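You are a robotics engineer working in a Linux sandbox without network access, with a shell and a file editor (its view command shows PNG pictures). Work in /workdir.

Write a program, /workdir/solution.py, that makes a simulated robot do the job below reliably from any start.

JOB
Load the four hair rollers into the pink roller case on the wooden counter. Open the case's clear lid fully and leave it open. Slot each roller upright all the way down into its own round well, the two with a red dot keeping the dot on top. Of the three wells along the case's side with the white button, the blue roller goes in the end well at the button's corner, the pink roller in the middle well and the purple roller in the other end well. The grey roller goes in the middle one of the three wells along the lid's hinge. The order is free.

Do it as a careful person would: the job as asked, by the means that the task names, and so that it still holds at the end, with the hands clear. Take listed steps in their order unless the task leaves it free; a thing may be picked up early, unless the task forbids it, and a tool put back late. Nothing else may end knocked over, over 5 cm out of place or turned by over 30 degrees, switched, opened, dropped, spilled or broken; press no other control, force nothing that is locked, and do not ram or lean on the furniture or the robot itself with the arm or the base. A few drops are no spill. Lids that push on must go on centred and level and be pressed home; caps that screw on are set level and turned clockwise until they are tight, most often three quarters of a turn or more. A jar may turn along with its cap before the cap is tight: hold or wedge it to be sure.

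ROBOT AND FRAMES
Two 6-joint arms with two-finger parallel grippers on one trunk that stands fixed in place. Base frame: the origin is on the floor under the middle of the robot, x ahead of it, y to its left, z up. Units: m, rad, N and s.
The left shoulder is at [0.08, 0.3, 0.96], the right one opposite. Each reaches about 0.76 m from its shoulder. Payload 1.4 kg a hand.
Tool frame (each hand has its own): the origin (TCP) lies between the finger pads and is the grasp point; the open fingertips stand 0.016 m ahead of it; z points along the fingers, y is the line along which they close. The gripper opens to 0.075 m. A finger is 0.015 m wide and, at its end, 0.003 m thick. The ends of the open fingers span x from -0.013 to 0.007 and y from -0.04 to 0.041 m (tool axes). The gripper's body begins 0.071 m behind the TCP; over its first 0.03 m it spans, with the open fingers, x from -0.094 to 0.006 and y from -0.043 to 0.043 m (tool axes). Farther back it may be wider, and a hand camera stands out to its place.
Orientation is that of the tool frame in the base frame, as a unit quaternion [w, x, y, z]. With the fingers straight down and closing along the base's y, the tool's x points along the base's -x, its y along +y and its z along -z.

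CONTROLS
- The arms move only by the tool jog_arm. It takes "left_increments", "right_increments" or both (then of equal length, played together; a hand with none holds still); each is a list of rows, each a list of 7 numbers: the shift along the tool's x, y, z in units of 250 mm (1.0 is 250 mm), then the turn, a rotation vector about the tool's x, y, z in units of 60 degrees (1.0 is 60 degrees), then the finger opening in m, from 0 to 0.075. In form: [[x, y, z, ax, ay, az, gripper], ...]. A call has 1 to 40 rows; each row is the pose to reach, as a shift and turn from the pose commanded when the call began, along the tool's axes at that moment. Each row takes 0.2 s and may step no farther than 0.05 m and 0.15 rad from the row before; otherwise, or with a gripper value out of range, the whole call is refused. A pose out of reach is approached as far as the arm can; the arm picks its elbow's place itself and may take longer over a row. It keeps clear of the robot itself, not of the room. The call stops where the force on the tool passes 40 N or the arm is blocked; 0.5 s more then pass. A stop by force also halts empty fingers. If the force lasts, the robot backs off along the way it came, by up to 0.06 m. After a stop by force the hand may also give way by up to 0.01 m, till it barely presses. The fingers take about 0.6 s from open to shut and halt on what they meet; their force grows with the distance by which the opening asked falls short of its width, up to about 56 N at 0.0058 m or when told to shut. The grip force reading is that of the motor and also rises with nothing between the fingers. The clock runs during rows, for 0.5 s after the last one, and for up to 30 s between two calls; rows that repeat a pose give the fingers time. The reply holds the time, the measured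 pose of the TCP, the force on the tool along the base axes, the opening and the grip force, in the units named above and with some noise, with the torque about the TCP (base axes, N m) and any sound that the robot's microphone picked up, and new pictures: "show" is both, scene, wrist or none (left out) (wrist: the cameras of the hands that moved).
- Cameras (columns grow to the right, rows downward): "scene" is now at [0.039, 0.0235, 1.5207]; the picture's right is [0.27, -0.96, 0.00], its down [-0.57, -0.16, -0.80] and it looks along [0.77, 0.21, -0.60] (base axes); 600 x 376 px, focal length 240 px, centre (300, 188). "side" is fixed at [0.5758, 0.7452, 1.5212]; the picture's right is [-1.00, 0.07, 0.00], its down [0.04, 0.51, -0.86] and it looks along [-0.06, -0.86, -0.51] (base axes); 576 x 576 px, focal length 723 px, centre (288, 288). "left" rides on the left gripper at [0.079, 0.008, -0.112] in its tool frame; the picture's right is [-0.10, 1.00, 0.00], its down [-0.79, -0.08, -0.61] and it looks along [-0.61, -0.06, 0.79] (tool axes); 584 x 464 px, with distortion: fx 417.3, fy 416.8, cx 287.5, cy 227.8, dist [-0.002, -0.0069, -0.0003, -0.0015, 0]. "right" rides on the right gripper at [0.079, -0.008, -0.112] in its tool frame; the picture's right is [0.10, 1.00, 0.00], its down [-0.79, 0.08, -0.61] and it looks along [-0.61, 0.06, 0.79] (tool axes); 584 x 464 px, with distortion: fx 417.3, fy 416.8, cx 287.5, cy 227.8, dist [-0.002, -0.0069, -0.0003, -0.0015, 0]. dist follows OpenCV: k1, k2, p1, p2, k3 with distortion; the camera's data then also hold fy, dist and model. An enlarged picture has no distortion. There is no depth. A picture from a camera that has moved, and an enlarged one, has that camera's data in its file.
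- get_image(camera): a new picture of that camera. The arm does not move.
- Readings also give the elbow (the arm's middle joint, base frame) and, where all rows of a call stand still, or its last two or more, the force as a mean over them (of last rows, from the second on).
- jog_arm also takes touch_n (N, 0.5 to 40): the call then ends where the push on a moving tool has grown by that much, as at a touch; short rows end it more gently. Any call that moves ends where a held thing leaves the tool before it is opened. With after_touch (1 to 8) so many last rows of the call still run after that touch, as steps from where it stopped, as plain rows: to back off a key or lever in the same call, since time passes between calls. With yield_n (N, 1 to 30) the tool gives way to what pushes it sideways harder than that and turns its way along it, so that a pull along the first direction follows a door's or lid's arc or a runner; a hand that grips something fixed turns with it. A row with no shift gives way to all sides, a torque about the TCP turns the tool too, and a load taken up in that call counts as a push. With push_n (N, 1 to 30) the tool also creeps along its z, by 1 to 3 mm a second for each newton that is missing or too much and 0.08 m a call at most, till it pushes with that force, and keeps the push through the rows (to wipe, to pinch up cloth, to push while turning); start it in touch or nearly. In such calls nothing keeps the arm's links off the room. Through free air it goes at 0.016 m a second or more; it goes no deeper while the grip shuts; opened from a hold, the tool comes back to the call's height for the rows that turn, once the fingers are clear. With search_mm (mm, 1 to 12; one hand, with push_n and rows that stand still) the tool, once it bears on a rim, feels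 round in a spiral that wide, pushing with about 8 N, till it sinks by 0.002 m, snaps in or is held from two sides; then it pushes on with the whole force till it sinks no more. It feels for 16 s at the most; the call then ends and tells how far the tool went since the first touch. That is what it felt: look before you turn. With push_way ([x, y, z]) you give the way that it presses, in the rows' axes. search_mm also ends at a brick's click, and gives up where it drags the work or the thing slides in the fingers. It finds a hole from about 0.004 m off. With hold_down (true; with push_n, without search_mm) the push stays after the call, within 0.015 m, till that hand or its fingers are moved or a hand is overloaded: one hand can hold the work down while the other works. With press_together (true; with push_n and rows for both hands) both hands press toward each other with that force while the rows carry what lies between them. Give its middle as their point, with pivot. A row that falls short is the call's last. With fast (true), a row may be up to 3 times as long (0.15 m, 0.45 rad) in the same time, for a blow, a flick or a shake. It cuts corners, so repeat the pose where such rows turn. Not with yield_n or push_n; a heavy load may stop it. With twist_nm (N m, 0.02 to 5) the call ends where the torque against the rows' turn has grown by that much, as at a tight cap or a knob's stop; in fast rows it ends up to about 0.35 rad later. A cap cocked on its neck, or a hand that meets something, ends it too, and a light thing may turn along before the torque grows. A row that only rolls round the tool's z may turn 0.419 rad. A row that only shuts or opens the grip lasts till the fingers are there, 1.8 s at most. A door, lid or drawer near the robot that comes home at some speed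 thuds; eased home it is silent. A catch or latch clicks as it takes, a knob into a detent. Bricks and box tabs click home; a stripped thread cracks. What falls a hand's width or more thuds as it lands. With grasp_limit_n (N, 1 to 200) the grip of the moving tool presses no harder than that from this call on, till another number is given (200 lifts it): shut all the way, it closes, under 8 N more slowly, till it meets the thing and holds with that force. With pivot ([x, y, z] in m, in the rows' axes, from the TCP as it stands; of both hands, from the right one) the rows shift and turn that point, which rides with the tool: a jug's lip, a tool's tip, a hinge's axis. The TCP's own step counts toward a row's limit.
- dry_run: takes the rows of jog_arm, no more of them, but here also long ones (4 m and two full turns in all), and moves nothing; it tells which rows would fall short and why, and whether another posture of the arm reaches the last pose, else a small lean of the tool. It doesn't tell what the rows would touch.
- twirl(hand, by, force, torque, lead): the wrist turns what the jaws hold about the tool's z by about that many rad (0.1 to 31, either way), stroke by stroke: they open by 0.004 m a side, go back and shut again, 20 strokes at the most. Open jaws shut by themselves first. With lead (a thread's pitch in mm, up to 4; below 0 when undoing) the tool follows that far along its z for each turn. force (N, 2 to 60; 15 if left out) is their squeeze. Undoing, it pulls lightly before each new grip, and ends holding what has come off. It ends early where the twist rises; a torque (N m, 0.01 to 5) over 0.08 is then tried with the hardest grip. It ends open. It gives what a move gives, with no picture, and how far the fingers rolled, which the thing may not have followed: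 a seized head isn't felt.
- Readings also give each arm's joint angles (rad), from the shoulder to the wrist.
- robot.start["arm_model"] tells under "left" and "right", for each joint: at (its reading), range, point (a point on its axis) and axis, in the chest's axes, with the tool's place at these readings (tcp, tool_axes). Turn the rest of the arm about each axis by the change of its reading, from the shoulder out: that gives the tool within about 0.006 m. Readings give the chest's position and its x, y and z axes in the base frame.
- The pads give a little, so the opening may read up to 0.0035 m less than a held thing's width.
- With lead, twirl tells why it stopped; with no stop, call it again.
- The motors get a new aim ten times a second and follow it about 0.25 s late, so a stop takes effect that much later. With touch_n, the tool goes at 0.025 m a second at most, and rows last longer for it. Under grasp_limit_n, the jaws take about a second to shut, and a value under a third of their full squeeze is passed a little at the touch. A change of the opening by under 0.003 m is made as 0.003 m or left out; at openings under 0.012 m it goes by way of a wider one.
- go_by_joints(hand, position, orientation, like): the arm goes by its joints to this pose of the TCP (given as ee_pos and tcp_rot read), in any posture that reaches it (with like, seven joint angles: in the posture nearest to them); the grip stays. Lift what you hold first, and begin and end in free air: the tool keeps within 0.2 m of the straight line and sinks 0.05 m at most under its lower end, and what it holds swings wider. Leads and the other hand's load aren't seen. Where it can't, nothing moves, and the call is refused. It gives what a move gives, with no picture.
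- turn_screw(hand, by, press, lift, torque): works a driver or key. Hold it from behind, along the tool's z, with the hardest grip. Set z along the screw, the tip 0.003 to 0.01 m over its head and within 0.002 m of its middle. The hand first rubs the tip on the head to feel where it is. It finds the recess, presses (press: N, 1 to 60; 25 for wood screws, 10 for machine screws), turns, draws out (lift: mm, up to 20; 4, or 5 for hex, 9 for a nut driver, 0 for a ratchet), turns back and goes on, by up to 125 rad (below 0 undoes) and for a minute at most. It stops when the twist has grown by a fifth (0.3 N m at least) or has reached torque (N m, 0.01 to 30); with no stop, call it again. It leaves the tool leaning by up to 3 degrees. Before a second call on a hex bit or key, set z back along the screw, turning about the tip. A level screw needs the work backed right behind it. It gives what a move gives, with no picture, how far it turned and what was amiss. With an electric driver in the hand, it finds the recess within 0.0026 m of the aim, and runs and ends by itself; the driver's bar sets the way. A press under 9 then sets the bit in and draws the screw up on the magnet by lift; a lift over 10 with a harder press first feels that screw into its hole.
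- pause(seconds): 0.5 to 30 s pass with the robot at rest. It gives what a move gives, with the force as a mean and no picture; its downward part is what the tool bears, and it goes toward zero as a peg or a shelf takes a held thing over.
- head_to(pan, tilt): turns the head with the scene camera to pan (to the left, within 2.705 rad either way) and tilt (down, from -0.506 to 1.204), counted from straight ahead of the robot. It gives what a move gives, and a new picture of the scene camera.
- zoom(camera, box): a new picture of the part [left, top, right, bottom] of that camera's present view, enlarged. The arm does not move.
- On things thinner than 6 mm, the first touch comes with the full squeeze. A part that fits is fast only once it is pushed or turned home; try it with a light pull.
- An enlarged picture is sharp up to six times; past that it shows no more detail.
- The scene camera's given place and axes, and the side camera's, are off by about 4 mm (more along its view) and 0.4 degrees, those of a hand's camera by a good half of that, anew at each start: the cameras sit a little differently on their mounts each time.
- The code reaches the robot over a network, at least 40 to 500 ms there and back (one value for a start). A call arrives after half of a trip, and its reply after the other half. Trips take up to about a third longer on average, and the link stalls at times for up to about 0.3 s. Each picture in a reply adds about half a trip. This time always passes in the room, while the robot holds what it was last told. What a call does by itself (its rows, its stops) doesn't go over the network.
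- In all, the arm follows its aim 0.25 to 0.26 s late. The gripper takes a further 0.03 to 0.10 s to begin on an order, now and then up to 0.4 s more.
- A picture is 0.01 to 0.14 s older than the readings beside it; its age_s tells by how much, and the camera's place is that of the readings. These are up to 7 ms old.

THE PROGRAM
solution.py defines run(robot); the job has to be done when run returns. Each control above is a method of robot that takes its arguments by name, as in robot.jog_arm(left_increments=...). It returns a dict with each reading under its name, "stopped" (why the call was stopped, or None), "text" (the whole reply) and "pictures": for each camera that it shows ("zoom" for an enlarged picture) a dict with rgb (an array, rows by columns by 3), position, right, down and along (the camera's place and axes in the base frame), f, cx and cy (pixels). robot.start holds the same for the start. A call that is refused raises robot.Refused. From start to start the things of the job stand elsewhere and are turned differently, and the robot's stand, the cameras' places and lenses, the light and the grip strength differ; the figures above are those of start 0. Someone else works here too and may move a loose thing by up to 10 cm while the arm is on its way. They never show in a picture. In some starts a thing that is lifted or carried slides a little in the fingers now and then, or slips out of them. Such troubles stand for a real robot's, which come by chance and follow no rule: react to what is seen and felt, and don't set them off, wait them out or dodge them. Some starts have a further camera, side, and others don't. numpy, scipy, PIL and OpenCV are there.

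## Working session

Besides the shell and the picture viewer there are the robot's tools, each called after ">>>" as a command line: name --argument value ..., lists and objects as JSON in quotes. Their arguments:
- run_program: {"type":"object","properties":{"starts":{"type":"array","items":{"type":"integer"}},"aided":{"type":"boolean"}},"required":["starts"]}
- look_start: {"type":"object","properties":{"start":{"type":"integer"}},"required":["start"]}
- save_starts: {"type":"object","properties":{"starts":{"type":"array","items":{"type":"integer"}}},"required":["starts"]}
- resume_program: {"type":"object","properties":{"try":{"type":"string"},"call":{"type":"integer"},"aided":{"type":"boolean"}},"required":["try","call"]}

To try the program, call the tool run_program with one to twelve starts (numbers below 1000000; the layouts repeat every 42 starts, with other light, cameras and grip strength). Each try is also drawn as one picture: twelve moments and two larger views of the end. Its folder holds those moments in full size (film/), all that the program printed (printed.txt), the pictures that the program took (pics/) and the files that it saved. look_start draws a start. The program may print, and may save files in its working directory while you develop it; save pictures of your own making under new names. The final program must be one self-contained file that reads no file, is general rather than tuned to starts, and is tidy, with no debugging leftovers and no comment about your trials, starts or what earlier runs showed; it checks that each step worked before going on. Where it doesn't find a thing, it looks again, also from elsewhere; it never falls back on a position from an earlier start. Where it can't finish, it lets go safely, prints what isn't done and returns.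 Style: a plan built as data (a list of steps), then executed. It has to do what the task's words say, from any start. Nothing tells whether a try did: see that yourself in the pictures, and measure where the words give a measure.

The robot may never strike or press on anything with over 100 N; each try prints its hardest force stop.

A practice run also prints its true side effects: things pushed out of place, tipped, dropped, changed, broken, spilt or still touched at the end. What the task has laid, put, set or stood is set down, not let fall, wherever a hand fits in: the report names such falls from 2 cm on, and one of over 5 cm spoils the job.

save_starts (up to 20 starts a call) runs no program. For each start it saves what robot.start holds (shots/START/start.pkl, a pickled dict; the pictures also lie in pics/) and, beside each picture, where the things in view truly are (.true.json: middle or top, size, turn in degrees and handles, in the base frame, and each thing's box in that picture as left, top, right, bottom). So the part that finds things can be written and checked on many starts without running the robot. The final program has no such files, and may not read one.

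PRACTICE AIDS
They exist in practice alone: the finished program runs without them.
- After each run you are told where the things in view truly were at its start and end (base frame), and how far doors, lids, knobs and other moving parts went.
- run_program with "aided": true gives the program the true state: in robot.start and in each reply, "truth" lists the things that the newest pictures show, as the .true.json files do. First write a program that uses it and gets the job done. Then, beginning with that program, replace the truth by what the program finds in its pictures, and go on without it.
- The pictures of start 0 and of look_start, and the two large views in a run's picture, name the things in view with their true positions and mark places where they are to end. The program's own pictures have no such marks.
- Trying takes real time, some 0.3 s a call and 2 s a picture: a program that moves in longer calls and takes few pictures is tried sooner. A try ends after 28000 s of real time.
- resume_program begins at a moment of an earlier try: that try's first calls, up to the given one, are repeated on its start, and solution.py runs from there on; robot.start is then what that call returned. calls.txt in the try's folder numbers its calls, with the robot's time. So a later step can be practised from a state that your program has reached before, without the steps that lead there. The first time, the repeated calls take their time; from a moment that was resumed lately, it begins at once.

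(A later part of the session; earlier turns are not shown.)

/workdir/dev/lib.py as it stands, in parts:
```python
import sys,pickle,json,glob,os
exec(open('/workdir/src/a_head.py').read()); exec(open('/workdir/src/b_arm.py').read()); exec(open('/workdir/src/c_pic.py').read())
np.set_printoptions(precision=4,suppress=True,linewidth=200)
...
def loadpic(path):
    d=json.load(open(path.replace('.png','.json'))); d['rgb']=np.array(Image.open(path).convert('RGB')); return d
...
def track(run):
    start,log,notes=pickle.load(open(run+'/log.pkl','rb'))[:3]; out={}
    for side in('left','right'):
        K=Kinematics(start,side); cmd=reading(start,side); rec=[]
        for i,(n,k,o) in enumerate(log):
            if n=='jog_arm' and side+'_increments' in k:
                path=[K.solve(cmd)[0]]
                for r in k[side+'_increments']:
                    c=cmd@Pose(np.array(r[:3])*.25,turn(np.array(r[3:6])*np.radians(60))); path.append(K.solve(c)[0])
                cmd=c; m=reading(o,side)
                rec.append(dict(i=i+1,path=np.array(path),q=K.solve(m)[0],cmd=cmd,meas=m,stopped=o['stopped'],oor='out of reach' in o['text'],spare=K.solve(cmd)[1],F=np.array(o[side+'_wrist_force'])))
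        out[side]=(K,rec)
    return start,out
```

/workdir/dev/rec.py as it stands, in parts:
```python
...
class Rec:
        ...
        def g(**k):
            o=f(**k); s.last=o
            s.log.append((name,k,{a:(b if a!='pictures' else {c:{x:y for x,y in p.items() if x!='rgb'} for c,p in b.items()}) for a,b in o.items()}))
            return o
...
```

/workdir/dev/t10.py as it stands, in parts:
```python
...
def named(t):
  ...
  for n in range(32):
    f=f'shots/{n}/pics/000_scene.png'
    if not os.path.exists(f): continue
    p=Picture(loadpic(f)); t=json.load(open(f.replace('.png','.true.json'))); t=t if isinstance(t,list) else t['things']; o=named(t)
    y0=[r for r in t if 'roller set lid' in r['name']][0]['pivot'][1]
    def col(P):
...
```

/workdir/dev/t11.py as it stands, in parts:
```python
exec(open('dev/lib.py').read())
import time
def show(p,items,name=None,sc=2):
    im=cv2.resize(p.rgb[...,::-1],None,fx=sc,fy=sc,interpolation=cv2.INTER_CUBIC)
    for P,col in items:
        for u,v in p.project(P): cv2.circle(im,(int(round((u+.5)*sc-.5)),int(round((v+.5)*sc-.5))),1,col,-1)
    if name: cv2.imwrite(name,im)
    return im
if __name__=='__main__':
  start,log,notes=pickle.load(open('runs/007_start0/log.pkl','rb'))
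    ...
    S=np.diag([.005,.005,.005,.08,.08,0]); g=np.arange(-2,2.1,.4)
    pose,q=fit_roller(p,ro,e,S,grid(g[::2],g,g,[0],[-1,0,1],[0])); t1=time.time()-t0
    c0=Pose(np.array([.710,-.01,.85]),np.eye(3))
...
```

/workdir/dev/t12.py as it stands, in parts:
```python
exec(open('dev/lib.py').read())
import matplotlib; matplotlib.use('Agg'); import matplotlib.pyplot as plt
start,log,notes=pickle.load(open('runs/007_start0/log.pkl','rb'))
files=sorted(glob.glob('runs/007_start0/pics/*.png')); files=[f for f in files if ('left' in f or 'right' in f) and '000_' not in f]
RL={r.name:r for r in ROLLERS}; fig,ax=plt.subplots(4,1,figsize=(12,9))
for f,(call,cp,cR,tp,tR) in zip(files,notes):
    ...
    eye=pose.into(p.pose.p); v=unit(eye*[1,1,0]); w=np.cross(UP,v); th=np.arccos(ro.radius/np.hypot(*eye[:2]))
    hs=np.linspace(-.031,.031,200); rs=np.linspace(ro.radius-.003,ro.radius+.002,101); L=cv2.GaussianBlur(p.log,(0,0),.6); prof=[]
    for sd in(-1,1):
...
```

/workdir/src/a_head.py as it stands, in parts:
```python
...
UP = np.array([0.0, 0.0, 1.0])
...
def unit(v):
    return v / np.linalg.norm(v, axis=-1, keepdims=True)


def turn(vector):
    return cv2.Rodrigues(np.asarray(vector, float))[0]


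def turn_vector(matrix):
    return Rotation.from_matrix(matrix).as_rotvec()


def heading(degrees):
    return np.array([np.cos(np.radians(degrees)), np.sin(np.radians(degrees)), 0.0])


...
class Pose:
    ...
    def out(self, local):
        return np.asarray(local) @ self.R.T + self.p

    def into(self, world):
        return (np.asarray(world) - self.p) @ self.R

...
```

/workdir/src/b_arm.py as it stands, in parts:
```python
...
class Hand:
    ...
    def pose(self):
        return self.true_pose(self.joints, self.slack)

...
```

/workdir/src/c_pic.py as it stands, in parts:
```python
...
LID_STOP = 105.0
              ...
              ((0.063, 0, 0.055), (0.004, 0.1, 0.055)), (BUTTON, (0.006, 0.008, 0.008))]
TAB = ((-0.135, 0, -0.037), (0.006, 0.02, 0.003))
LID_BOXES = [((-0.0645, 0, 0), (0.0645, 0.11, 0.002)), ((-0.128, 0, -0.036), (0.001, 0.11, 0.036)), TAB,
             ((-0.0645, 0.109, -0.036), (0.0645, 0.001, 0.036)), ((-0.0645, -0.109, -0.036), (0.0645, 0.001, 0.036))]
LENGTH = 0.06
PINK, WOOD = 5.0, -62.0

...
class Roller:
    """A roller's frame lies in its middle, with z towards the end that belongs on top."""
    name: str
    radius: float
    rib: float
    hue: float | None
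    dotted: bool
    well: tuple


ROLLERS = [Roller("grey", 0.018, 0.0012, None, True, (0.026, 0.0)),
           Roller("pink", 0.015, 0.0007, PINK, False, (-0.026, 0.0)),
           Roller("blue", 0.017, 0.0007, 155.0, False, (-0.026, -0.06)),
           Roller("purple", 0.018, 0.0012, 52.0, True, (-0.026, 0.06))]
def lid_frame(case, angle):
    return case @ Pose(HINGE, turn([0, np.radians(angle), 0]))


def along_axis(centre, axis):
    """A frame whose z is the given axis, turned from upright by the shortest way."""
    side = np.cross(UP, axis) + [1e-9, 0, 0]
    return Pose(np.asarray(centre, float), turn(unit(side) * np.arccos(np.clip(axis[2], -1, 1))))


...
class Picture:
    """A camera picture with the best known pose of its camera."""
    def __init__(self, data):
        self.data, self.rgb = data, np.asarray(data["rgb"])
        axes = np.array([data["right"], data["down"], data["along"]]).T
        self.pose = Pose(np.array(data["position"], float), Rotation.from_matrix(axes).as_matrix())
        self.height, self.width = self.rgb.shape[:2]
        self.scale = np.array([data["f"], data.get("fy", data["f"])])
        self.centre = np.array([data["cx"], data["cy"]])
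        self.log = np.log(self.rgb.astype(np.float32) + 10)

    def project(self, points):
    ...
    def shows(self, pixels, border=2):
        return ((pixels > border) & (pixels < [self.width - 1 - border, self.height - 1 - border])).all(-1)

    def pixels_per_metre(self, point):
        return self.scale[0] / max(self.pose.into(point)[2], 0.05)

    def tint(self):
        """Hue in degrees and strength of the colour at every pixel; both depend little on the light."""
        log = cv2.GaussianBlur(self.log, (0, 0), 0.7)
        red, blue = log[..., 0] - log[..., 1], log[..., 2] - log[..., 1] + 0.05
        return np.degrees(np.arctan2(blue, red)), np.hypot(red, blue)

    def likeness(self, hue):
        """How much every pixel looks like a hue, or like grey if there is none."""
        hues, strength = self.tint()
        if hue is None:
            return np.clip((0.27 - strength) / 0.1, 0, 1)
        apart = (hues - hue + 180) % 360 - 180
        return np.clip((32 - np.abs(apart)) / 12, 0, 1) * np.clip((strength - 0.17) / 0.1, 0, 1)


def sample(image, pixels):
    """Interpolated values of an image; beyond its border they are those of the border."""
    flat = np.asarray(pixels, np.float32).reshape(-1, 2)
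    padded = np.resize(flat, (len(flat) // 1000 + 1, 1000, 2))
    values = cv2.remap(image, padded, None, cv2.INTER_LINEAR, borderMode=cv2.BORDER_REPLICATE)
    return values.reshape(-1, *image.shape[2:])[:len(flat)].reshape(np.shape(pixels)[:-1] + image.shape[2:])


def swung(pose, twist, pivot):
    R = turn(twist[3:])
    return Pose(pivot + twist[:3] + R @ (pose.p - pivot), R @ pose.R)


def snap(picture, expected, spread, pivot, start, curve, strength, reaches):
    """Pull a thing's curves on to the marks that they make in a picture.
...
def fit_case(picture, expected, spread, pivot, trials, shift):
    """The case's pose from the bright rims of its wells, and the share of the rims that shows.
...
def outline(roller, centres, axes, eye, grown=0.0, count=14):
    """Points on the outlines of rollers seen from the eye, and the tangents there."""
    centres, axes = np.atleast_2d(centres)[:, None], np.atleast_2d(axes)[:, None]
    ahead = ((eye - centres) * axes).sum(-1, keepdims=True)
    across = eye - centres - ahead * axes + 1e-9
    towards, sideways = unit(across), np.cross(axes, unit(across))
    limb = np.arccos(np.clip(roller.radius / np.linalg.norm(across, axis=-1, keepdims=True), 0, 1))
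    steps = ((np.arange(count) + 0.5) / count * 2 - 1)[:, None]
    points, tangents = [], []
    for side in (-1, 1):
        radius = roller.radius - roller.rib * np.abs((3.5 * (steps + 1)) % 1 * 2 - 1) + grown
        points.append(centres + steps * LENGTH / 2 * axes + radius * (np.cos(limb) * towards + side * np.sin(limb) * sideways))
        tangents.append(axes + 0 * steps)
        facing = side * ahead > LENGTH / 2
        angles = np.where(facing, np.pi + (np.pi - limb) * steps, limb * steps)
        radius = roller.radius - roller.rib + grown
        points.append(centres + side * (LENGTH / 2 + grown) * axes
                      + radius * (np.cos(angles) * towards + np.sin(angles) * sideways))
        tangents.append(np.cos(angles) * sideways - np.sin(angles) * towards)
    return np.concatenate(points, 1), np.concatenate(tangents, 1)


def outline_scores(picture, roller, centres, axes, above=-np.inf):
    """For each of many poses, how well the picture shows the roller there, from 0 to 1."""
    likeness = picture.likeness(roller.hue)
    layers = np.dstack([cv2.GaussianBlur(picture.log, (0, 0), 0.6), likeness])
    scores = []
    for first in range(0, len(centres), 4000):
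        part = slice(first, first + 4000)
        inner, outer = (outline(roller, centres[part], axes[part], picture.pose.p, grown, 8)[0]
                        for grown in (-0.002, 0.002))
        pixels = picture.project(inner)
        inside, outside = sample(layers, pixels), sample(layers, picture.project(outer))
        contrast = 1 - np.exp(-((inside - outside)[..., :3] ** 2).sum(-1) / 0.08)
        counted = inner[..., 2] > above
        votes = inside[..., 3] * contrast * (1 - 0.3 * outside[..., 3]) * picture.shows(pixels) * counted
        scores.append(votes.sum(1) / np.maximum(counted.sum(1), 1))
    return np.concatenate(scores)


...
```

View /workdir/view/m1.png

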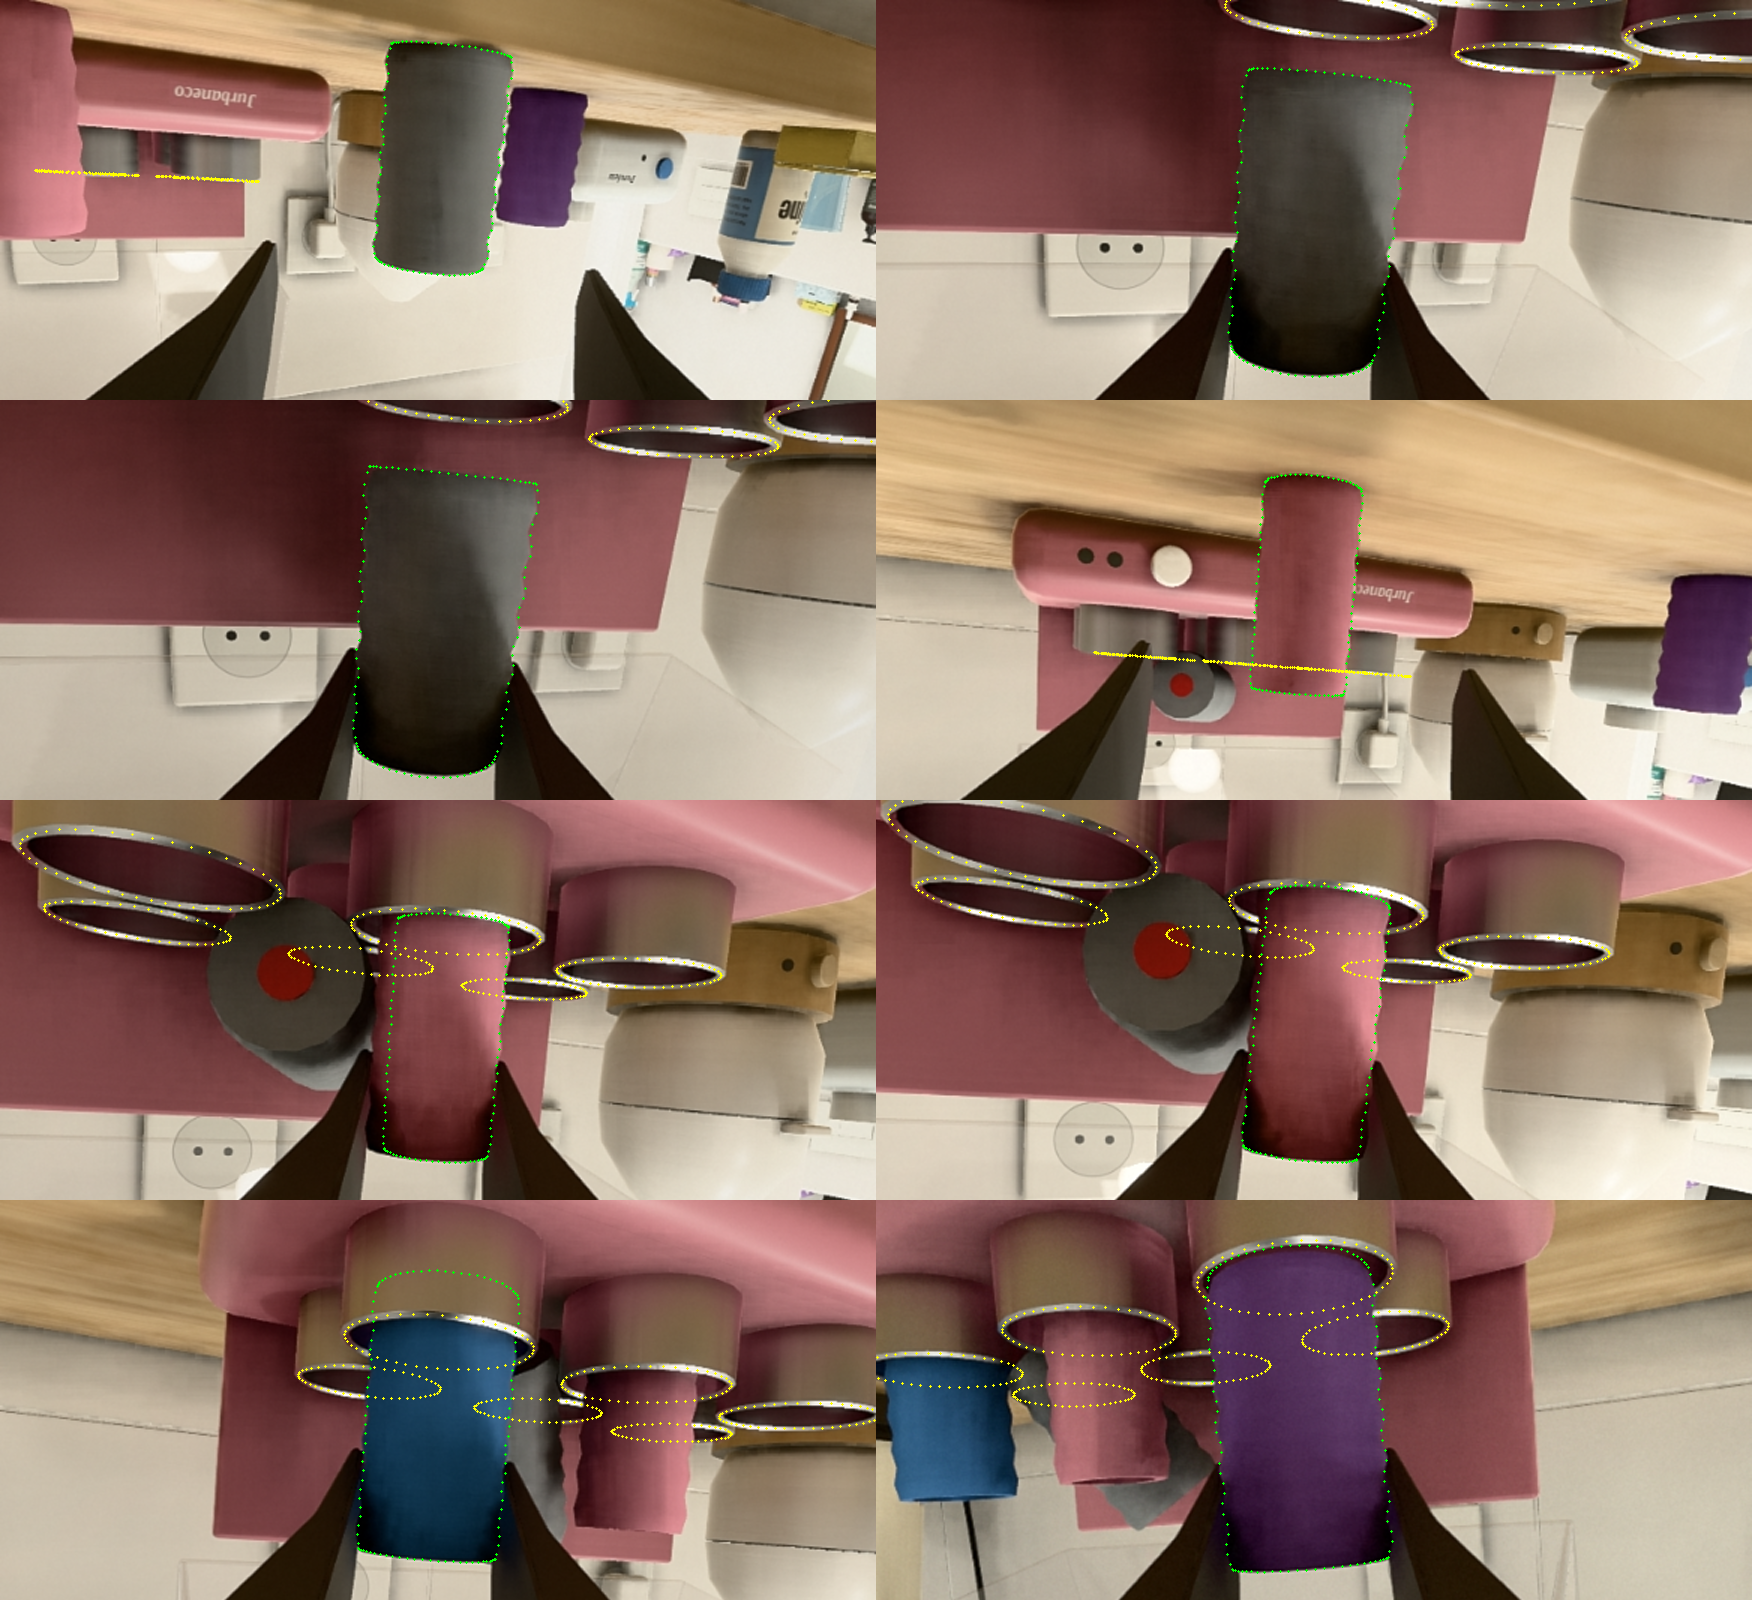

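```bash
cd /workdir; python - <<'E'
s=open('dev/t12.py').read()
s=s.replace("import matplotlib; matplotlib.use('Agg'); import matplotlib.pyplot as plt\n","").replace("; fig,ax=plt.subplots(4,1,figsize=(12,9))","; out={}")
s=s[:s.index("    a=ax[")]+"    out.setdefault(name,[]).extend(prof)\nfor k,v in out.items(): print(k,' '.join('%d'%round(10*x) for x in np.median(v,0)))\n"
s=s.replace("np.linspace(-.031,.031,200)","np.arange(-.0295,.03,.001)")
open('dev/t12.py','w').write(s)
E
python dev/t12.py
```

```text
grey -10 -7 -5 -1 -1 -3 -7 -6 -9 -8 -4 -4 -1 0 -4 -5 -9 -10 -7 -4 -1 0 -2 -5 -7 -10 -8 -4 -1 0 -2 -3 -5 -9 -9 -6 -1 8 3 0 -5 -5 -6 -8 -6 -5 -4 -3 -3 -7 -9 -8 -8 -6 -3 -3 -2 -3 -8 -11
pink -9 -5 -4 -3 0 -1 -4 -5 -7 -10 -9 -7 -4 -2 -2 -1 -4 -4 -7 -8 -8 -6 -4 -3 -2 -1 -3 -6 -6 -8 -8 -6 -5 -3 -2 -1 -3 -4 -5 -6 -8 -5 -4 -4 -2 -2 -4 -5 -8 -8 -9 -6 -5 -4 -2 -2 -3 -3 -5 -8
blue -10 -8 -6 -4 -3 -3 -5 -6 -10 -10 -11 -8 -7 -5 -4 -4 -5 -7 -8 -11 -10 -9 -6 -5 -3 -4 -5 -7 -8 -11 -11 -8 -6 -5 -3 -2 -3 3 5 -9 -9 -8 -6 -4 -3 -1 -3 -6 -7 -10 -12 -8 -8 -6 -1 -1 -3 -6 -8 -10
purple -10 -8 -4 -3 -1 -1 -5 -7 -10 -10 -7 -4 -1 0 -2 -6 -9 -10 -8 -6 -3 -2 -1 -4 -6 -9 -10 -7 -6 -2 0 -4 -5 -10 -10 0 -3 -3 0 -1 -3 -5 -10 -2 0 0 1 -2 -3 -7 -8 -11 -8 -5 -4 -2 -3 -5 -8 -10
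```

```bash
cd /workdir; python - <<'E'
s=open('src/c_pic.py').read()
s=s.replace("    rib: float\n","    ribs: int\n").replace("0.018, 0.0012,","0.018, 7,").replace("0.015, 0.0007,","0.015, 6,").replace("0.017, 0.0007,","0.017, 6,")
s=s.replace("LENGTH = 0.06\n","LENGTH, RIB_DEPTH = 0.06, 0.001\n")
s=s.replace("roller.rib * np.abs((3.5 * (steps + 1)) % 1 * 2 - 1)","RIB_DEPTH * np.abs(roller.ribs * (steps + 1) % 2 - 1)").replace("roller.radius - roller.rib + grown","roller.radius - RIB_DEPTH + grown")
a=s.index("def outline_scores"); 
s=s[:a]+'''def outline_scores(picture, roller, centres, axes, above=-np.inf, band=0.002):
    """For each of many poses, how well the picture shows the roller there, from 0 to 1."""
    layers = np.dstack([cv2.GaussianBlur(picture.log, (0, 0), 0.6), picture.likeness(roller.hue)])
    scores = []
    for first in range(0, len(centres), 4000):
        part = slice(first, first + 4000)
        inner, outer = (outline(roller, centres[part], axes[part], picture.pose.p, grown, 8)[0]
                        for grown in (-band, band))
        pixels = picture.project(inner)
        inside, outside = sample(layers, pixels), sample(layers, picture.project(outer))
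        contrast = 1 - np.exp(-((inside - outside)[..., :3] ** 2).sum(-1) / 0.08)
        counted = inner[..., 2] > above
        votes = inside[..., 3] * contrast * (1 - 0.3 * outside[..., 3]) * picture.shows(pixels) * counted
        scores.append(votes.sum(1) / np.maximum(counted.sum(1), 1))
    return np.concatenate(scores)


def fit_roller(picture, roller, expected, spread, trials=(), above=-np.inf):
    """A roller's pose from its outline above some height, and the share of that outline that shows.

    The fit starts from the expected pose and from the best few of the trials; spread and trials are as for snap.
    """
    density = picture.pixels_per_metre(expected.p)
    likeness, log = picture.likeness(roller.hue), cv2.GaussianBlur(picture.log, (0, 0), 0.7)
    starts = [np.zeros(6)]
    if len(trials):
        twists = trials @ spread.T
        centres, axes = expected.p + twists[:, :3], Rotation.from_rotvec(twists[:, 3:]).apply(expected.R[:, 2])
        scores = outline_scores(picture, roller, centres, axes, above)
        leading = np.argsort(-scores)[:300]
        scores[leading] += outline_scores(picture, roller, centres[leading], axes[leading], above, 0.001)
        for _ in range(3):
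            starts.append(trials[scores.argmax()])
            scores[np.linalg.norm((twists - twists[scores.argmax()]) * [1, 1, 1, 0.03, 0.03, 0.03], axis=1) < 0.004] = -1

    def curve(pose):
        points, tangents = outline(roller, np.zeros(3), UP, pose.into(picture.pose.p), count=28)
        heights = pose.out(points[0])[:, 2]
        kept = heights > min(above, np.median(heights))
        return points[0, kept], tangents[0, kept]

    def strength(pixels, normals):
        before, after = (np.exp(0.5 * sample(log, pixels + side * 0.8 * normals)) for side in (-1, 1))
        away = (pixels - pixels.mean((0, 1))).mean(1, keepdims=True)
        outward = normals * np.sign((away * normals).sum(-1, keepdims=True))
        return np.linalg.norm(after - before, axis=-1) / 1.2 * sample(likeness, pixels - max(2, density / 1000) * outward)

    reaches = [max(1.5, round(reach * density)) for reach in (0.003, 0.002, 0.0012, 0.0008)]
    fits = [snap(picture, expected, spread, expected.p, start, curve, strength, reaches) for start in starts]
    shares = np.array([found.mean() for _, found in fits])
    best = (shares + 0.05 * (np.arange(len(fits)) == 0)).argmax()
    return fits[best][0], shares[best]


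def grid(*axes):
    return np.array(list(itertools.product(*axes)), float)


def span(limit, step):
    return np.linspace(-limit, limit, 2 * round(limit / step) + 1)
'''
open('src/c_pic.py','w').write(s)
s=open('dev/t11.py').read()
s=s.replace("grid(g[::2],g,g,[0],[-1,0,1],[0]))","grid(g[::2],g,g,[0],[-1,0,1],[0]),above=.910 if t['centre'][0]>.67 else -9)")
open('dev/t11.py','w').write(s)
E
python dev/t11.py | sed 's/  */ /g' | cut -d'|' -f1,3 | sed 's/\[0.772.*\]//'
```

```text
60 grey q 0.71 in hand [ 9.2 1.5 64.9] pitch 71.6 side -0.7 | rel-truth [-2.8 0.2 17.6]  0.2s
63 grey q 0.54 in hand [16.3 2.7 12.7] pitch 70.9 side -0.4 | rel-truth [ 0.5 2.6 -4.5]  0.2s
66 grey q 0.60 in hand [15.8 0.1 11.8] pitch 70.2 side -0.2 | rel-truth [-2.8 -2.5 -1.7]  0.1s
68 grey q 0.76 in hand [15.7 -0. 12.3] pitch 70.4 side -0.3 | rel-truth [-1.4 -2.2 1.3]  0.1s
72 grey q 0.77 in hand [15.7 0. 12.6] pitch 71.0 side -0.3 | rel-truth [-0.7 -1.2 1.1]  0.1s
74 grey q 0.72 in hand [15.9 0. 12.3] pitch 71.3 side -0.2 | rel-truth [ 0. -0.2 0.2]  0.1s
78 grey q 0.76 in hand [15.8 0. 12.4] pitch 71.2 side -0.1 | rel-truth [-0.2 0.2 0.5]  0.1s
80 grey q 0.61 in hand [16.5 -0. 11.6] pitch 72.8 side -0.0 | rel-truth [ 0.1 -1.2 0. ]  0.1s
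82 grey q 0.68 in hand [15.7 0. 12.4] pitch 72.4 side -0.0 | rel-truth [-1.6 3.3 1.3]  0.1s
85 grey q 0.65 in hand [15.5 -0. 12.4] pitch 73.7 side 0.0 | rel-truth [-4. -1.4 1.6]  0.1s
94 pink q 0.97 in hand [ 0.6 -0.8 62.4] pitch 60.9 side 0.2 | rel-truth [ 2.9 -7.5 3.6]  0.2s
98 pink q 0.96 in hand [14.9 2.3 14.5] pitch 60.3 side 0.0 | rel-truth [-2.6 1.3 7.9]  0.1s
100 pink q 0.96 in hand [15.2 -0. 14.7] pitch 60.1 side -0.1 | rel-truth [-0.4 -3.3 8.1]  0.2s
103 pink q 0.98 in hand [15. 0. 15.] pitch 60.1 side -0.0 | rel-truth [-0. -0. 0.8]  0.2s
106 pink q 0.95 in hand [15. 0. 14.9] pitch 59.9 side -0.1 | rel-truth [-0.2 0.5 0.2]  0.2s
108 pink q 1.00 in hand [14.9 0. 15.3] pitch 60.3 side 0.0 | rel-truth [0.4 0. 0.7]  0.1s
112 pink q 0.96 in hand [14.9 -0. 15.2] pitch 59.3 side 0.1 | rel-truth [0.3 0.1 0.8]  0.2s
114 pink q 1.00 in hand [14.7 0. 15.6] pitch 59.9 side 0.1 | rel-truth [0.3 0.8 0.2]  0.1s
116 pink q 0.98 in hand [14.8 0. 15.2] pitch 60.2 side 0.0 | rel-truth [0. 0.6 0.7]  0.1s
118 pink q 0.98 in hand [14.9 0. 15. ] pitch 60.0 side -0.1 | rel-truth [0.4 0.5 0.7]  0.2s
128 blue q 1.00 in hand [-10. 1.2 64.8] pitch 52.6 side 0.1 | rel-truth [ 3.7 0.7 -1.4]  0.2s
130 blue q 0.94 in hand [12.1 -0.5 17.2] pitch 56.1 side -0.0 | rel-truth [ 2.3 -0.6 4.2]  0.2s
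133 blue q 0.88 in hand [14.1 -0.2 15.7] pitch 56.0 side -0.0 | rel-truth [ 1.9 -0.2 4. ]  0.2s
135 blue q 0.87 in hand [14.1 -0.3 15.5] pitch 55.6 side -0.1 | rel-truth [ 0.6 -0.8 0.6]  0.2s
138 blue q 0.82 in hand [14.1 -0.2 15.7] pitch 56.0 side -0.1 | rel-truth [1. 0.5 0.6]  0.2s
141 blue q 0.85 in hand [14.2 -0.1 15.6] pitch 56.0 side -0.2 | rel-truth [1.5 0.7 0.1]  0.2s
144 blue q 0.82 in hand [13.3 -0. 16.6] pitch 56.4 side 0.1 | rel-truth [2.5 1.1 0.9]  0.2s
146 blue q 0.77 in hand [13.4 -0. 16.5] pitch 56.6 side 0.1 | rel-truth [2. 0.6 0.7]  0.1s
148 blue q 0.77 in hand [13.2 -0. 16.7] pitch 57.0 side 0.1 | rel-truth [3.3 1.8 0.4]  0.1s
157 purple q 0.95 in hand [-8.3 1.8 60.6] pitch 53.3 side -0.4 | rel-truth [1.7 0.4 1.3]  0.2s
160 purple q 1.00 in hand [13.1 -1.7 14.5] pitch 55.9 side -0.1 | rel-truth [-1.5 -0.8 6.9]  0.2s
162 purple q 0.98 in hand [13.1 -0.9 13.7] pitch 55.9 side -0.1 | rel-truth [-0.2 -1. 4.3]  0.2s
164 purple q 0.96 in hand [14.7 -0.8 13.9] pitch 54.1 side -0.3 | rel-truth [-1.5 0.7 1.7]  0.2s
168 purple q 0.89 in hand [14.8 -0.8 13.9] pitch 54.2 side -0.4 | rel-truth [-0.1 -0.5 0.8]  0.2s
170 purple q 0.89 in hand [14.8 -0.8 13.9] pitch 54.4 side -0.4 | rel-truth [0.1 0. 0.1]  0.2s
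173 purple q 0.93 in hand [14.8 -0.8 13.7] pitch 54.0 side -0.4 | rel-truth [ 0.4 -0.5 0.8]  0.2s
175 purple q 0.91 in hand [15. -0.8 13.5] pitch 54.8 side -0.2 | rel-truth [-0.6 -0.2 0.3]  0.2s
177 purple q 0.90 in hand [15.6 -0.8 13.1] pitch 55.8 side -0.3 | rel-truth [-1.2 0.2 -0.1]  0.2s
179 purple q 0.96 in hand [15.4 -0.8 13.4] pitch 55.9 side -0.3 | rel-truth [-0.5 0.3 -0.2]  0.2s
182 purple q 0.90 in hand [15.7 -0.7 13. ] pitch 56.2 side -0.3 | rel-truth [-0.9 0.1 0.4]  0.2s
```

```bash
cd /workdir; python - <<'E'
s=open('src/c_pic.py').read()
a=s.index("def outline_scores"); b=s.index("def fit_roller")
s=s[:a]+'''def outline_scores(picture, roller, centres, axes, above=-np.inf, band=0.002):
    """For each of many poses, how well the picture shows the roller there, from 0 to 1."""
    scores = [np.zeros(0)]
    for first in range(0, len(centres), 4000):
        part = slice(first, first + 4000)
        inner, outer = (outline(roller, centres[part], axes[part], picture.pose.p, grown, 8)[0]
                        for grown in (-band, band))
        counted = inner[..., 2] > above
        scores.append((picture.borders(roller.hue, inner, outer) * counted).sum(1) / np.maximum(counted.sum(1), 1))
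    return np.concatenate(scores)


'''+s[b:]
s=s.replace('''        self.log = np.log(self.rgb.astype(np.float32) + 10)
''','''        self.smooth = cv2.GaussianBlur(self.rgb.astype(np.float32), (0, 0), 0.7)
        self.log = np.log(self.smooth + 10)
        self.likenesses = {}
''')
a=s.index("    def tint(self)"); b=s.index("def sample(")
s=s[:a]+'''    def likeness(self, hue):
        """How much every pixel looks like a hue in degrees, or like grey if there is none."""
        if hue not in self.likenesses:
            red, blue = self.log[..., 0] - self.log[..., 1], self.log[..., 2] - self.log[..., 1] + 0.05
            colourful = np.clip((np.hypot(red, blue) - 0.17) / 0.1, 0, 1)
            apart = (np.degrees(np.arctan2(blue, red)) - (hue or 0) + 180) % 360 - 180
            self.likenesses[hue] = 1 - colourful if hue is None else np.clip((32 - np.abs(apart)) / 12, 0, 1) * colourful
        return self.likenesses[hue]

    def contrast(self, points, others):
        change = sample(self.log, self.project(points)) - sample(self.log, self.project(others))
        return 1 - np.exp(-(change ** 2).sum(-1) / 0.08)

    def borders(self, hue, inner, outer):
        """How much the picture looks as if a thing of this hue ended between each inner and outer point."""
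        pixels = self.project(inner)
        inside, outside = sample(self.likeness(hue), pixels), sample(self.likeness(hue), self.project(outer))
        return inside * (1 - 0.3 * outside) * self.contrast(inner, outer) * self.shows(pixels)


'''+s[b:]
s=s.replace('''    likeness, log = picture.likeness(roller.hue), cv2.GaussianBlur(picture.log, (0, 0), 0.7)
''','')
s=s.replace('''        before, after = (np.exp(0.5 * sample(log, pixels + side * 0.8 * normals)) for side in (-1, 1))
''','''        before, after = (sample(picture.smooth, pixels + side * 0.8 * normals) for side in (-1, 1))
        step = np.linalg.norm(after - before, axis=-1) / (2.4 * np.sqrt(before.mean((1, 2))[:, None] + 10))
''').replace('''np.linalg.norm(after - before, axis=-1) / 1.2 * sample(likeness, pixels - max(2, density / 1000) * outward)''','''step * sample(picture.likeness(roller.hue), pixels - max(2, density / 1000) * outward)''')
s+='''

def end_marks(picture, roller, pose):
    """How clearly the end that faces the camera shows as an end, and how red its middle is."""
    eye = pose.into(picture.pose.p)
    end = np.sign(eye[2]) * LENGTH / 2 * UP
    around = np.array([heading(np.degrees(np.arctan2(eye[1], eye[0])) + angle) for angle in range(-60, 300, 30)])
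    middle, ring = end + 0.002 * around, end + (roller.radius - 0.0028) * around
    wall = 0.9 * end + roller.radius * around[:5]
    marks = picture.contrast(pose.out(middle), pose.out(ring)).mean() + picture.contrast(pose.out(ring[:5]), pose.out(wall)).mean()
    log = sample(picture.log, picture.project(pose.out(middle)))
    return marks / 2, np.median(log[:, 0] - np.maximum(log[:, 1], log[:, 2]))


def best_resting(picture, roller, centres, axes, spread):
    """The likeliest of many resting poses, refined and with its dotted end told, and its score."""
    scores = outline_scores(picture, roller, centres, axes)
    best = (None, 0.0)
    for _ in range(3):
        if len(scores) and scores.max() > 0.3:
            first = scores.argmax()
            pose, share = fit_roller(picture, roller, along_axis(centres[first], axes[first]), spread)
            marks, red = end_marks(picture, roller, pose)
            if roller.dotted and (red > 0.45) != (pose.into(picture.pose.p)[2] > 0):
                pose = along_axis(pose.p, -pose.R[:, 2])
            score = 0.4 * share + 0.4 * outline_scores(picture, roller, [pose.p], [pose.R[:, 2]])[0] + 0.2 * marks
            best = max(best, (pose, score), key=lambda found: found[1])
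            scores[np.linalg.norm(centres - centres[first], axis=1) < 0.008] = 0
    return best


def candidates(picture, roller, spots, height, axes):
    """All pairs of a spot that has the roller's colour at this height and an axis."""
    centres = spots + height * UP
    blur = 0.005 * picture.pixels_per_metre(centres.mean(0))
    pixels = picture.project(centres)
    coloured = sample(cv2.GaussianBlur(picture.likeness(roller.hue), (0, 0), blur), pixels) > 0.55
    centres = centres[coloured & picture.shows(pixels)]
    return centres.repeat(len(axes), 0), np.tile(axes, (len(centres), 1))


def find_standing(picture, roller, spots):
    return best_resting(picture, roller, *candidates(picture, roller, spots, LENGTH / 2, [UP]),
                        np.diag([0.004, 0.004, 0.0005, 0.005, 0.005, 0]))


def find_lying(picture, roller, spots):
    axes = [heading(angle) for angle in range(0, 180, 12)]
    return best_resting(picture, roller, *candidates(picture, roller, spots[::2], roller.radius, axes),
                        np.diag([0.004, 0.004, 0.0005, 0.005, 0.005, 0.15]))


def lid_angle(picture, case):
    """The lid's angle from where its pink tab shows, and how clearly it does."""
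    angles, scores = np.arange(-1, LID_STOP + 3, 0.5), []
    middle, half = np.array(TAB)
    for angle in angles:
        lid = lid_frame(case, angle)
        up = unit(np.cross(lid.into(picture.pose.p) - middle, [0, 1, 0]))
        height = np.abs(up) @ half
        marks = []
        for grown in (-0.0013, 0.0013):
            sides = grid([-height - grown, height + grown], span(0.015, 0.006))
            ends = grid(span(height / 2, height / 2), [-half[1] - grown, half[1] + grown])
            marks.append(lid.out(middle + np.r_[sides, ends] @ [up, [0, 1, 0]]))
        votes = picture.borders(PINK, *marks)
        scores.append(np.prod([part.mean() + 0.02 for part in np.split(votes, [(len(votes) - 6) // 2, len(votes) - 6])]) ** (1 / 3))
    scores = np.convolve(scores, [0.25, 0.5, 0.25], "same")
    return float(np.clip(angles[scores.argmax()], 0, LID_STOP)), scores.max()
'''
open('src/c_pic.py','w').write(s)
E
python dev/t11.py | sed 's/  */ /g' | cut -d'|' -f1,3 | sed 's/\[0.772.*\]//' | awk 'NR%3==0'
cat > dev/t13.py <<'E'
exec(open('dev/lib.py').read())
import time
exec(open('dev/t10.py').read().split("if __name__")[0].split('\n',1)[1])
def spots_for(case,ro):
    g=grid(np.arange(.47,.9,.002),np.arange(-.5,.5,.002),[case.p[2]]); l=np.abs(case.into(g)[:,:2])-[.067,.105]
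    return g[np.linalg.norm(np.maximum(l,0),axis=1)>ro.radius-.003]
c0=Pose(np.array([.710,-.01,.85]),np.eye(3))
for f in('001_scene','002_zoom','003_zoom','029_scene','031_scene','037_zoom','056_zoom','091_zoom','187_zoom'):
    p=Picture(loadpic(f'runs/007_start0/pics/{f}.png'))
    if 'zoom' in f:
        case,q=fit_case(p,c0,np.diag([.02,.02,.01,0,0,.1]),c0.p,grid([0],[0],[0],[0],[0],[-1,0,1]),30); c1=case
    else: case,q=(c1 if f[:3]!='001' else c0),0
    print(f,case.p,turn_vector(case.R)[2].round(4),'%.2f'%q,lid_angle(p,case))
    if f=='002_zoom':
        for ro in ROLLERS:
            t0=time.time(); a=find_standing(p,ro,spots_for(case,ro)); t1=time.time(); b=find_lying(p,ro,spots_for(case,ro))
            print('  ',ro.name,a[0].p,a[0].R[2,2].round(),'%.2f'%a[1],b[0].p,'%.2f'%b[1],'%.1f %.1f'%(t1-t0,time.time()-t1))
bad=0
for n in range(32):
    f=f'shots/{n}/pics/000_scene.png'
    p=Picture(loadpic(f)); t=json.load(open(f.replace('.png','.true.json')))['things']; o=named(t)
    y0=[r for r in t if 'roller set lid' in r['name']][0]['pivot'][1]; case=Pose(np.array([.71,y0,.85]),np.eye(3)); s=str(n)
    for ro in ROLLERS:
        a=find_standing(p,ro,spots_for(case,ro))
        s+=f" | {ro.name[:2]} "+('none' if a[0] is None else '%.2f %s %d'%(a[1],'up' if a[0].R[2,2]>0 else 'DOWN',np.linalg.norm(a[0].p-o[ro.name]['centre'])*1000 if ro.name in o else -1))
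    print(s)
E
python dev/t13.py
```

```text
66 grey q 0.65 in hand [15.7 0.1 12. ] pitch 70.4 side -0.3 | rel-truth [-2.6 -2.4 -1.7]  0.1s
74 grey q 0.80 in hand [15.9 0. 12.1] pitch 71.1 side -0.2 | rel-truth [-0.1 -0.3 0.3]  0.1s
82 grey q 0.75 in hand [15.7 0. 12.3] pitch 72.4 side 0.1 | rel-truth [-1.7 3.2 1.4]  0.1s
98 pink q 0.96 in hand [14.9 2.3 14.5] pitch 60.3 side -0.0 | rel-truth [-2.6 1.3 7.9]  0.2s
106 pink q 0.95 in hand [15.1 0. 14.9] pitch 60.0 side -0.1 | rel-truth [-0.2 0.6 0.2]  0.1s
114 pink q 1.00 in hand [14.7 0. 15.5] pitch 59.9 side 0.2 | rel-truth [0.3 0.8 0.2]  0.1s
128 blue q 1.00 in hand [-10. 1.2 64.9] pitch 52.6 side 0.1 | rel-truth [ 3.8 0.7 -1.4]  0.1s
135 blue q 0.85 in hand [14.1 -0.3 15.6] pitch 55.5 side -0.1 | rel-truth [ 0.6 -0.8 0.6]  0.1s
144 blue q 0.81 in hand [13.3 -0. 16.7] pitch 56.7 side 0.1 | rel-truth [2.6 1.1 0.9]  0.1s
157 purple q 0.98 in hand [-8.3 1.8 61.1] pitch 56.1 side -0.5 | rel-truth [2.1 0.3 1.1]  0.1s
164 purple q 0.96 in hand [14.7 -0.8 13.9] pitch 54.1 side -0.3 | rel-truth [-1.5 0.7 1.7]  0.1s
173 purple q 0.94 in hand [14.8 -0.8 13.8] pitch 54.1 side -0.4 | rel-truth [ 0.4 -0.5 0.8]  0.1s
179 purple q 0.95 in hand [15.4 -0.8 13.3] pitch 55.8 side -0.4 | rel-truth [-0.6 0.4 -0.2]  0.1s
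001_scene [ 0.71 -0.01  0.85] 0.0 0.00 (14.0, np.float64(0.3912709653377533))
002_zoom [ 0.713  -0.0086  0.8484] 0.0039 0.97 (2.0, np.float64(0.5724095106124878))
   grey [0.4995 0.0688 0.8787] 1.0 0.92 [ 0.5299 -0.2752  0.8663] 0.52 0.3 1.3
   pink [ 0.5562 -0.0349  0.8784] 1.0 0.77 [ 0.5718 -0.0359  0.8633] 0.61 0.2 0.5
   blue [ 0.5416 -0.2315  0.8777] 1.0 0.94 [ 0.5539 -0.2371  0.8653] 0.75 0.1 0.1
   purple [0.5742 0.1735 0.8786] 1.0 1.00 [0.5864 0.1776 0.866 ] 0.84 0.1 0.1
003_zoom [ 0.7136 -0.009   0.8474] 0.0036 0.97 (0.0, np.float64(0.5726253688335419))
029_scene [ 0.7136 -0.009   0.8474] 0.0036 0.00 (19.0, np.float64(0.2999193072319031))
031_scene [ 0.7136 -0.009   0.8474] 0.0036 0.00 (0.5, np.float64(0.40194834768772125))
037_zoom [ 0.7133 -0.009   0.8478] 0.0021 0.75 (10.0, np.float64(0.451073095202446))
056_zoom [ 0.7138 -0.0091  0.8474] 0.0037 0.98 (10.0, np.float64(0.45285310596227646))
091_zoom [ 0.7132 -0.009   0.8479] 0.0035 0.84 (10.0, np.float64(0.474106103181839))
187_zoom [ 0.7132 -0.0091  0.8479] 0.0036 0.45 (2.0, np.float64(0.4377329498529434))
0 | gr 0.77 up 5 | pi 0.63 up 3 | bl 0.76 up 5 | pu 0.80 DOWN 4
1 | gr 0.81 up 5 | pi 0.71 up 5 | bl 0.77 up 5 | pu 0.89 up 5
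2 | gr 0.74 up 1 | pi 0.57 up 7 | bl none | pu 0.78 DOWN 1
3 | gr 0.44 DOWN 527 | pi 0.40 up 396 | bl 0.60 up 13 | pu 0.73 DOWN 16
4 | gr 0.72 up 1 | pi 0.60 up 2 | bl 0.59 up 2 | pu 0.81 DOWN 2
5 | gr 0.80 up 0 | pi 0.67 up 3 | bl 0.64 up 1 | pu 0.86 up 0
6 | gr 0.73 up 3 | pi 0.60 up 4 | bl 0.67 up 4 | pu 0.91 DOWN 3
7 | gr 0.38 DOWN 598 | pi 0.45 up 424 | bl 0.51 up 5 | pu 0.71 up 8
8 | gr 0.77 up 3 | pi 0.71 up 3 | bl 0.83 up 4 | pu 0.92 up 3
9 | gr 0.80 up 6 | pi 0.75 up 5 | bl 0.78 up 7 | pu 0.95 up 6
10 | gr 0.54 DOWN 555 | pi 0.65 up 2 | bl 0.69 up 3 | pu 0.86 DOWN 4
11 | gr 0.51 DOWN 482 | pi 0.63 up 4 | bl 0.67 up 3 | pu 0.88 DOWN 7
12 | gr 0.56 DOWN 570 | pi 0.60 up 5 | bl 0.53 up 3 | pu 0.84 up 3
13 | gr 0.78 up 6 | pi 0.64 up 8 | bl 0.63 up 7 | pu 0.88 up 9
14 | gr 0.53 DOWN 460 | pi 0.59 up 2 | bl 0.57 up 1 | pu 0.85 DOWN 3
15 | gr 0.55 DOWN 640 | pi 0.64 up 3 | bl 0.69 up 6 | pu 0.84 up 4
16 | gr 0.77 up 4 | pi 0.64 up 4 | bl 0.76 up 4 | pu 0.91 up 4
17 | gr 0.52 DOWN 486 | pi 0.38 up 361 | bl 0.60 up 3 | pu 0.82 DOWN 2
18 | gr 0.75 up 6 | pi 0.60 up 8 | bl 0.68 up 9 | pu 0.82 up 8
19 | gr 0.76 up 13 | pi 0.62 up 12 | bl 0.72 up 13 | pu 0.90 DOWN 13
20 | gr 0.76 DOWN 8 | pi 0.44 up 521 | bl 0.51 up 6 | pu 0.80 DOWN 10
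21 | gr 0.77 up 4 | pi 0.54 up 2 | bl 0.76 up 1 | pu 0.92 up 5
22 | gr 0.81 up 11 | pi 0.50 up 8 | bl 0.77 up 12 | pu 0.89 DOWN 12
23 | gr 0.45 DOWN 541 | pi 0.64 up 3 | bl 0.58 up 3 | pu 0.80 DOWN 5
24 | gr 0.78 up 15 | pi 0.56 up 9 | bl 0.76 up 17 | pu 0.91 up 15
25 | gr 0.49 DOWN 530 | pi 0.63 up 4 | bl 0.64 up 4 | pu 0.86 up 1
26 | gr 0.38 DOWN 630 | pi 0.44 up 382 | bl 0.66 up 9 | pu 0.79 up 9
27 | gr 0.60 DOWN 417 | pi 0.66 up 13 | bl 0.80 up 12 | pu 0.92 DOWN 13
28 | gr 0.52 DOWN 591 | pi 0.75 up 3 | bl 0.67 up 1 | pu 0.83 up 2
29 | gr 0.82 up 2 | pi 0.73 up 3 | bl 0.75 up 2 | pu 0.92 up 3
30 | gr 0.58 DOWN 553 | pi 0.65 up 1 | bl 0.68 up 1 | pu 0.87 up 1
31 | gr 0.76 up 6 | pi 0.72 up 7 | bl 0.74 up 7 | pu 0.93 up 5
```

```bash
cd /workdir; cat > dev/t14.py <<'E'
exec(open('dev/t11.py').read().split("if __name__")[0])
c0=Pose(np.array([.7136,-.009,.8474]),turn([0,0,.0036])); ims=[]
for f,a in(('003_zoom',0),('037_zoom',72.8),('056_zoom',104.8)):
    p=Picture(loadpic(f'runs/007_start0/pics/{f}.png')); lid=lid_frame(c0,a)
    P=lid.out(np.array(TAB[0])+grid([-1,1],[-1,1],[-1,1])*TAB[1]); im=show(p,[(P,(0,255,0))],sc=5); u,v=(p.project(P).mean(0)*5).astype(int)
    ims.append(im[v-120:v+120,u-250:u+250])
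cv2.imwrite('view/m1.png',np.hstack(ims))
E
python dev/t14.py
```

```text
(no output)
```

View /workdir/view/m1.png

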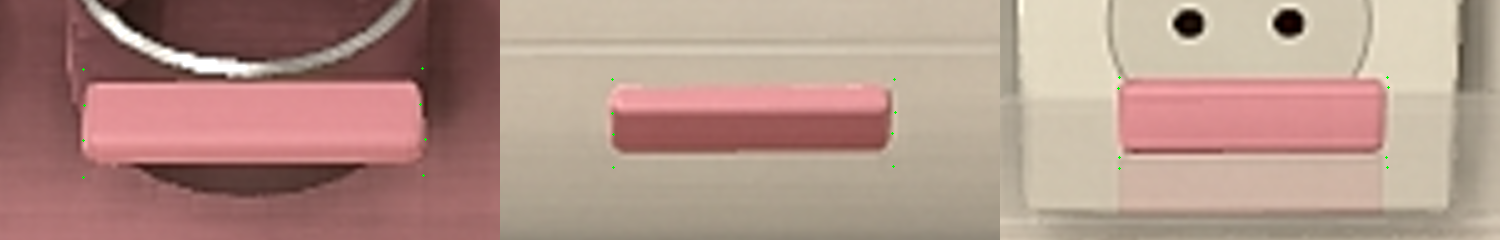

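```bash
cd /workdir; sed -i 's/(0.006, 0.02, 0.003))/(0.005, 0.02, 0.002))/; s/for grown in (-0.0013, 0.0013)/for grown in (-0.0018, 0.0018)/' src/c_pic.py; python dev/t13.py 2>&1 | head -13 | grep -v '^ '
```

```text
001_scene [ 0.71 -0.01  0.85] 0.0 0.00 (2.5, np.float64(0.5554888099431992))
002_zoom [ 0.713  -0.0086  0.8484] 0.0039 0.97 (0.5, np.float64(0.7198126465082169))
003_zoom [ 0.7136 -0.009   0.8474] 0.0036 0.97 (0.5, np.float64(0.7531344592571259))
029_scene [ 0.7136 -0.009   0.8474] 0.0036 0.00 (19.5, np.float64(0.3902078941464424))
031_scene [ 0.7136 -0.009   0.8474] 0.0036 0.00 (1.0, np.float64(0.5563089549541473))
037_zoom [ 0.7133 -0.009   0.8478] 0.0021 0.75 (73.0, np.float64(0.6965117156505585))
056_zoom [ 0.7138 -0.0091  0.8474] 0.0037 0.98 (105.0, np.float64(0.766211524605751))
091_zoom [ 0.7132 -0.009   0.8479] 0.0035 0.84 (0.5, np.float64(0.4873630106449127))
187_zoom [ 0.7132 -0.0091  0.8479] 0.0036 0.45 (0.5, np.float64(0.4838346838951111))
```

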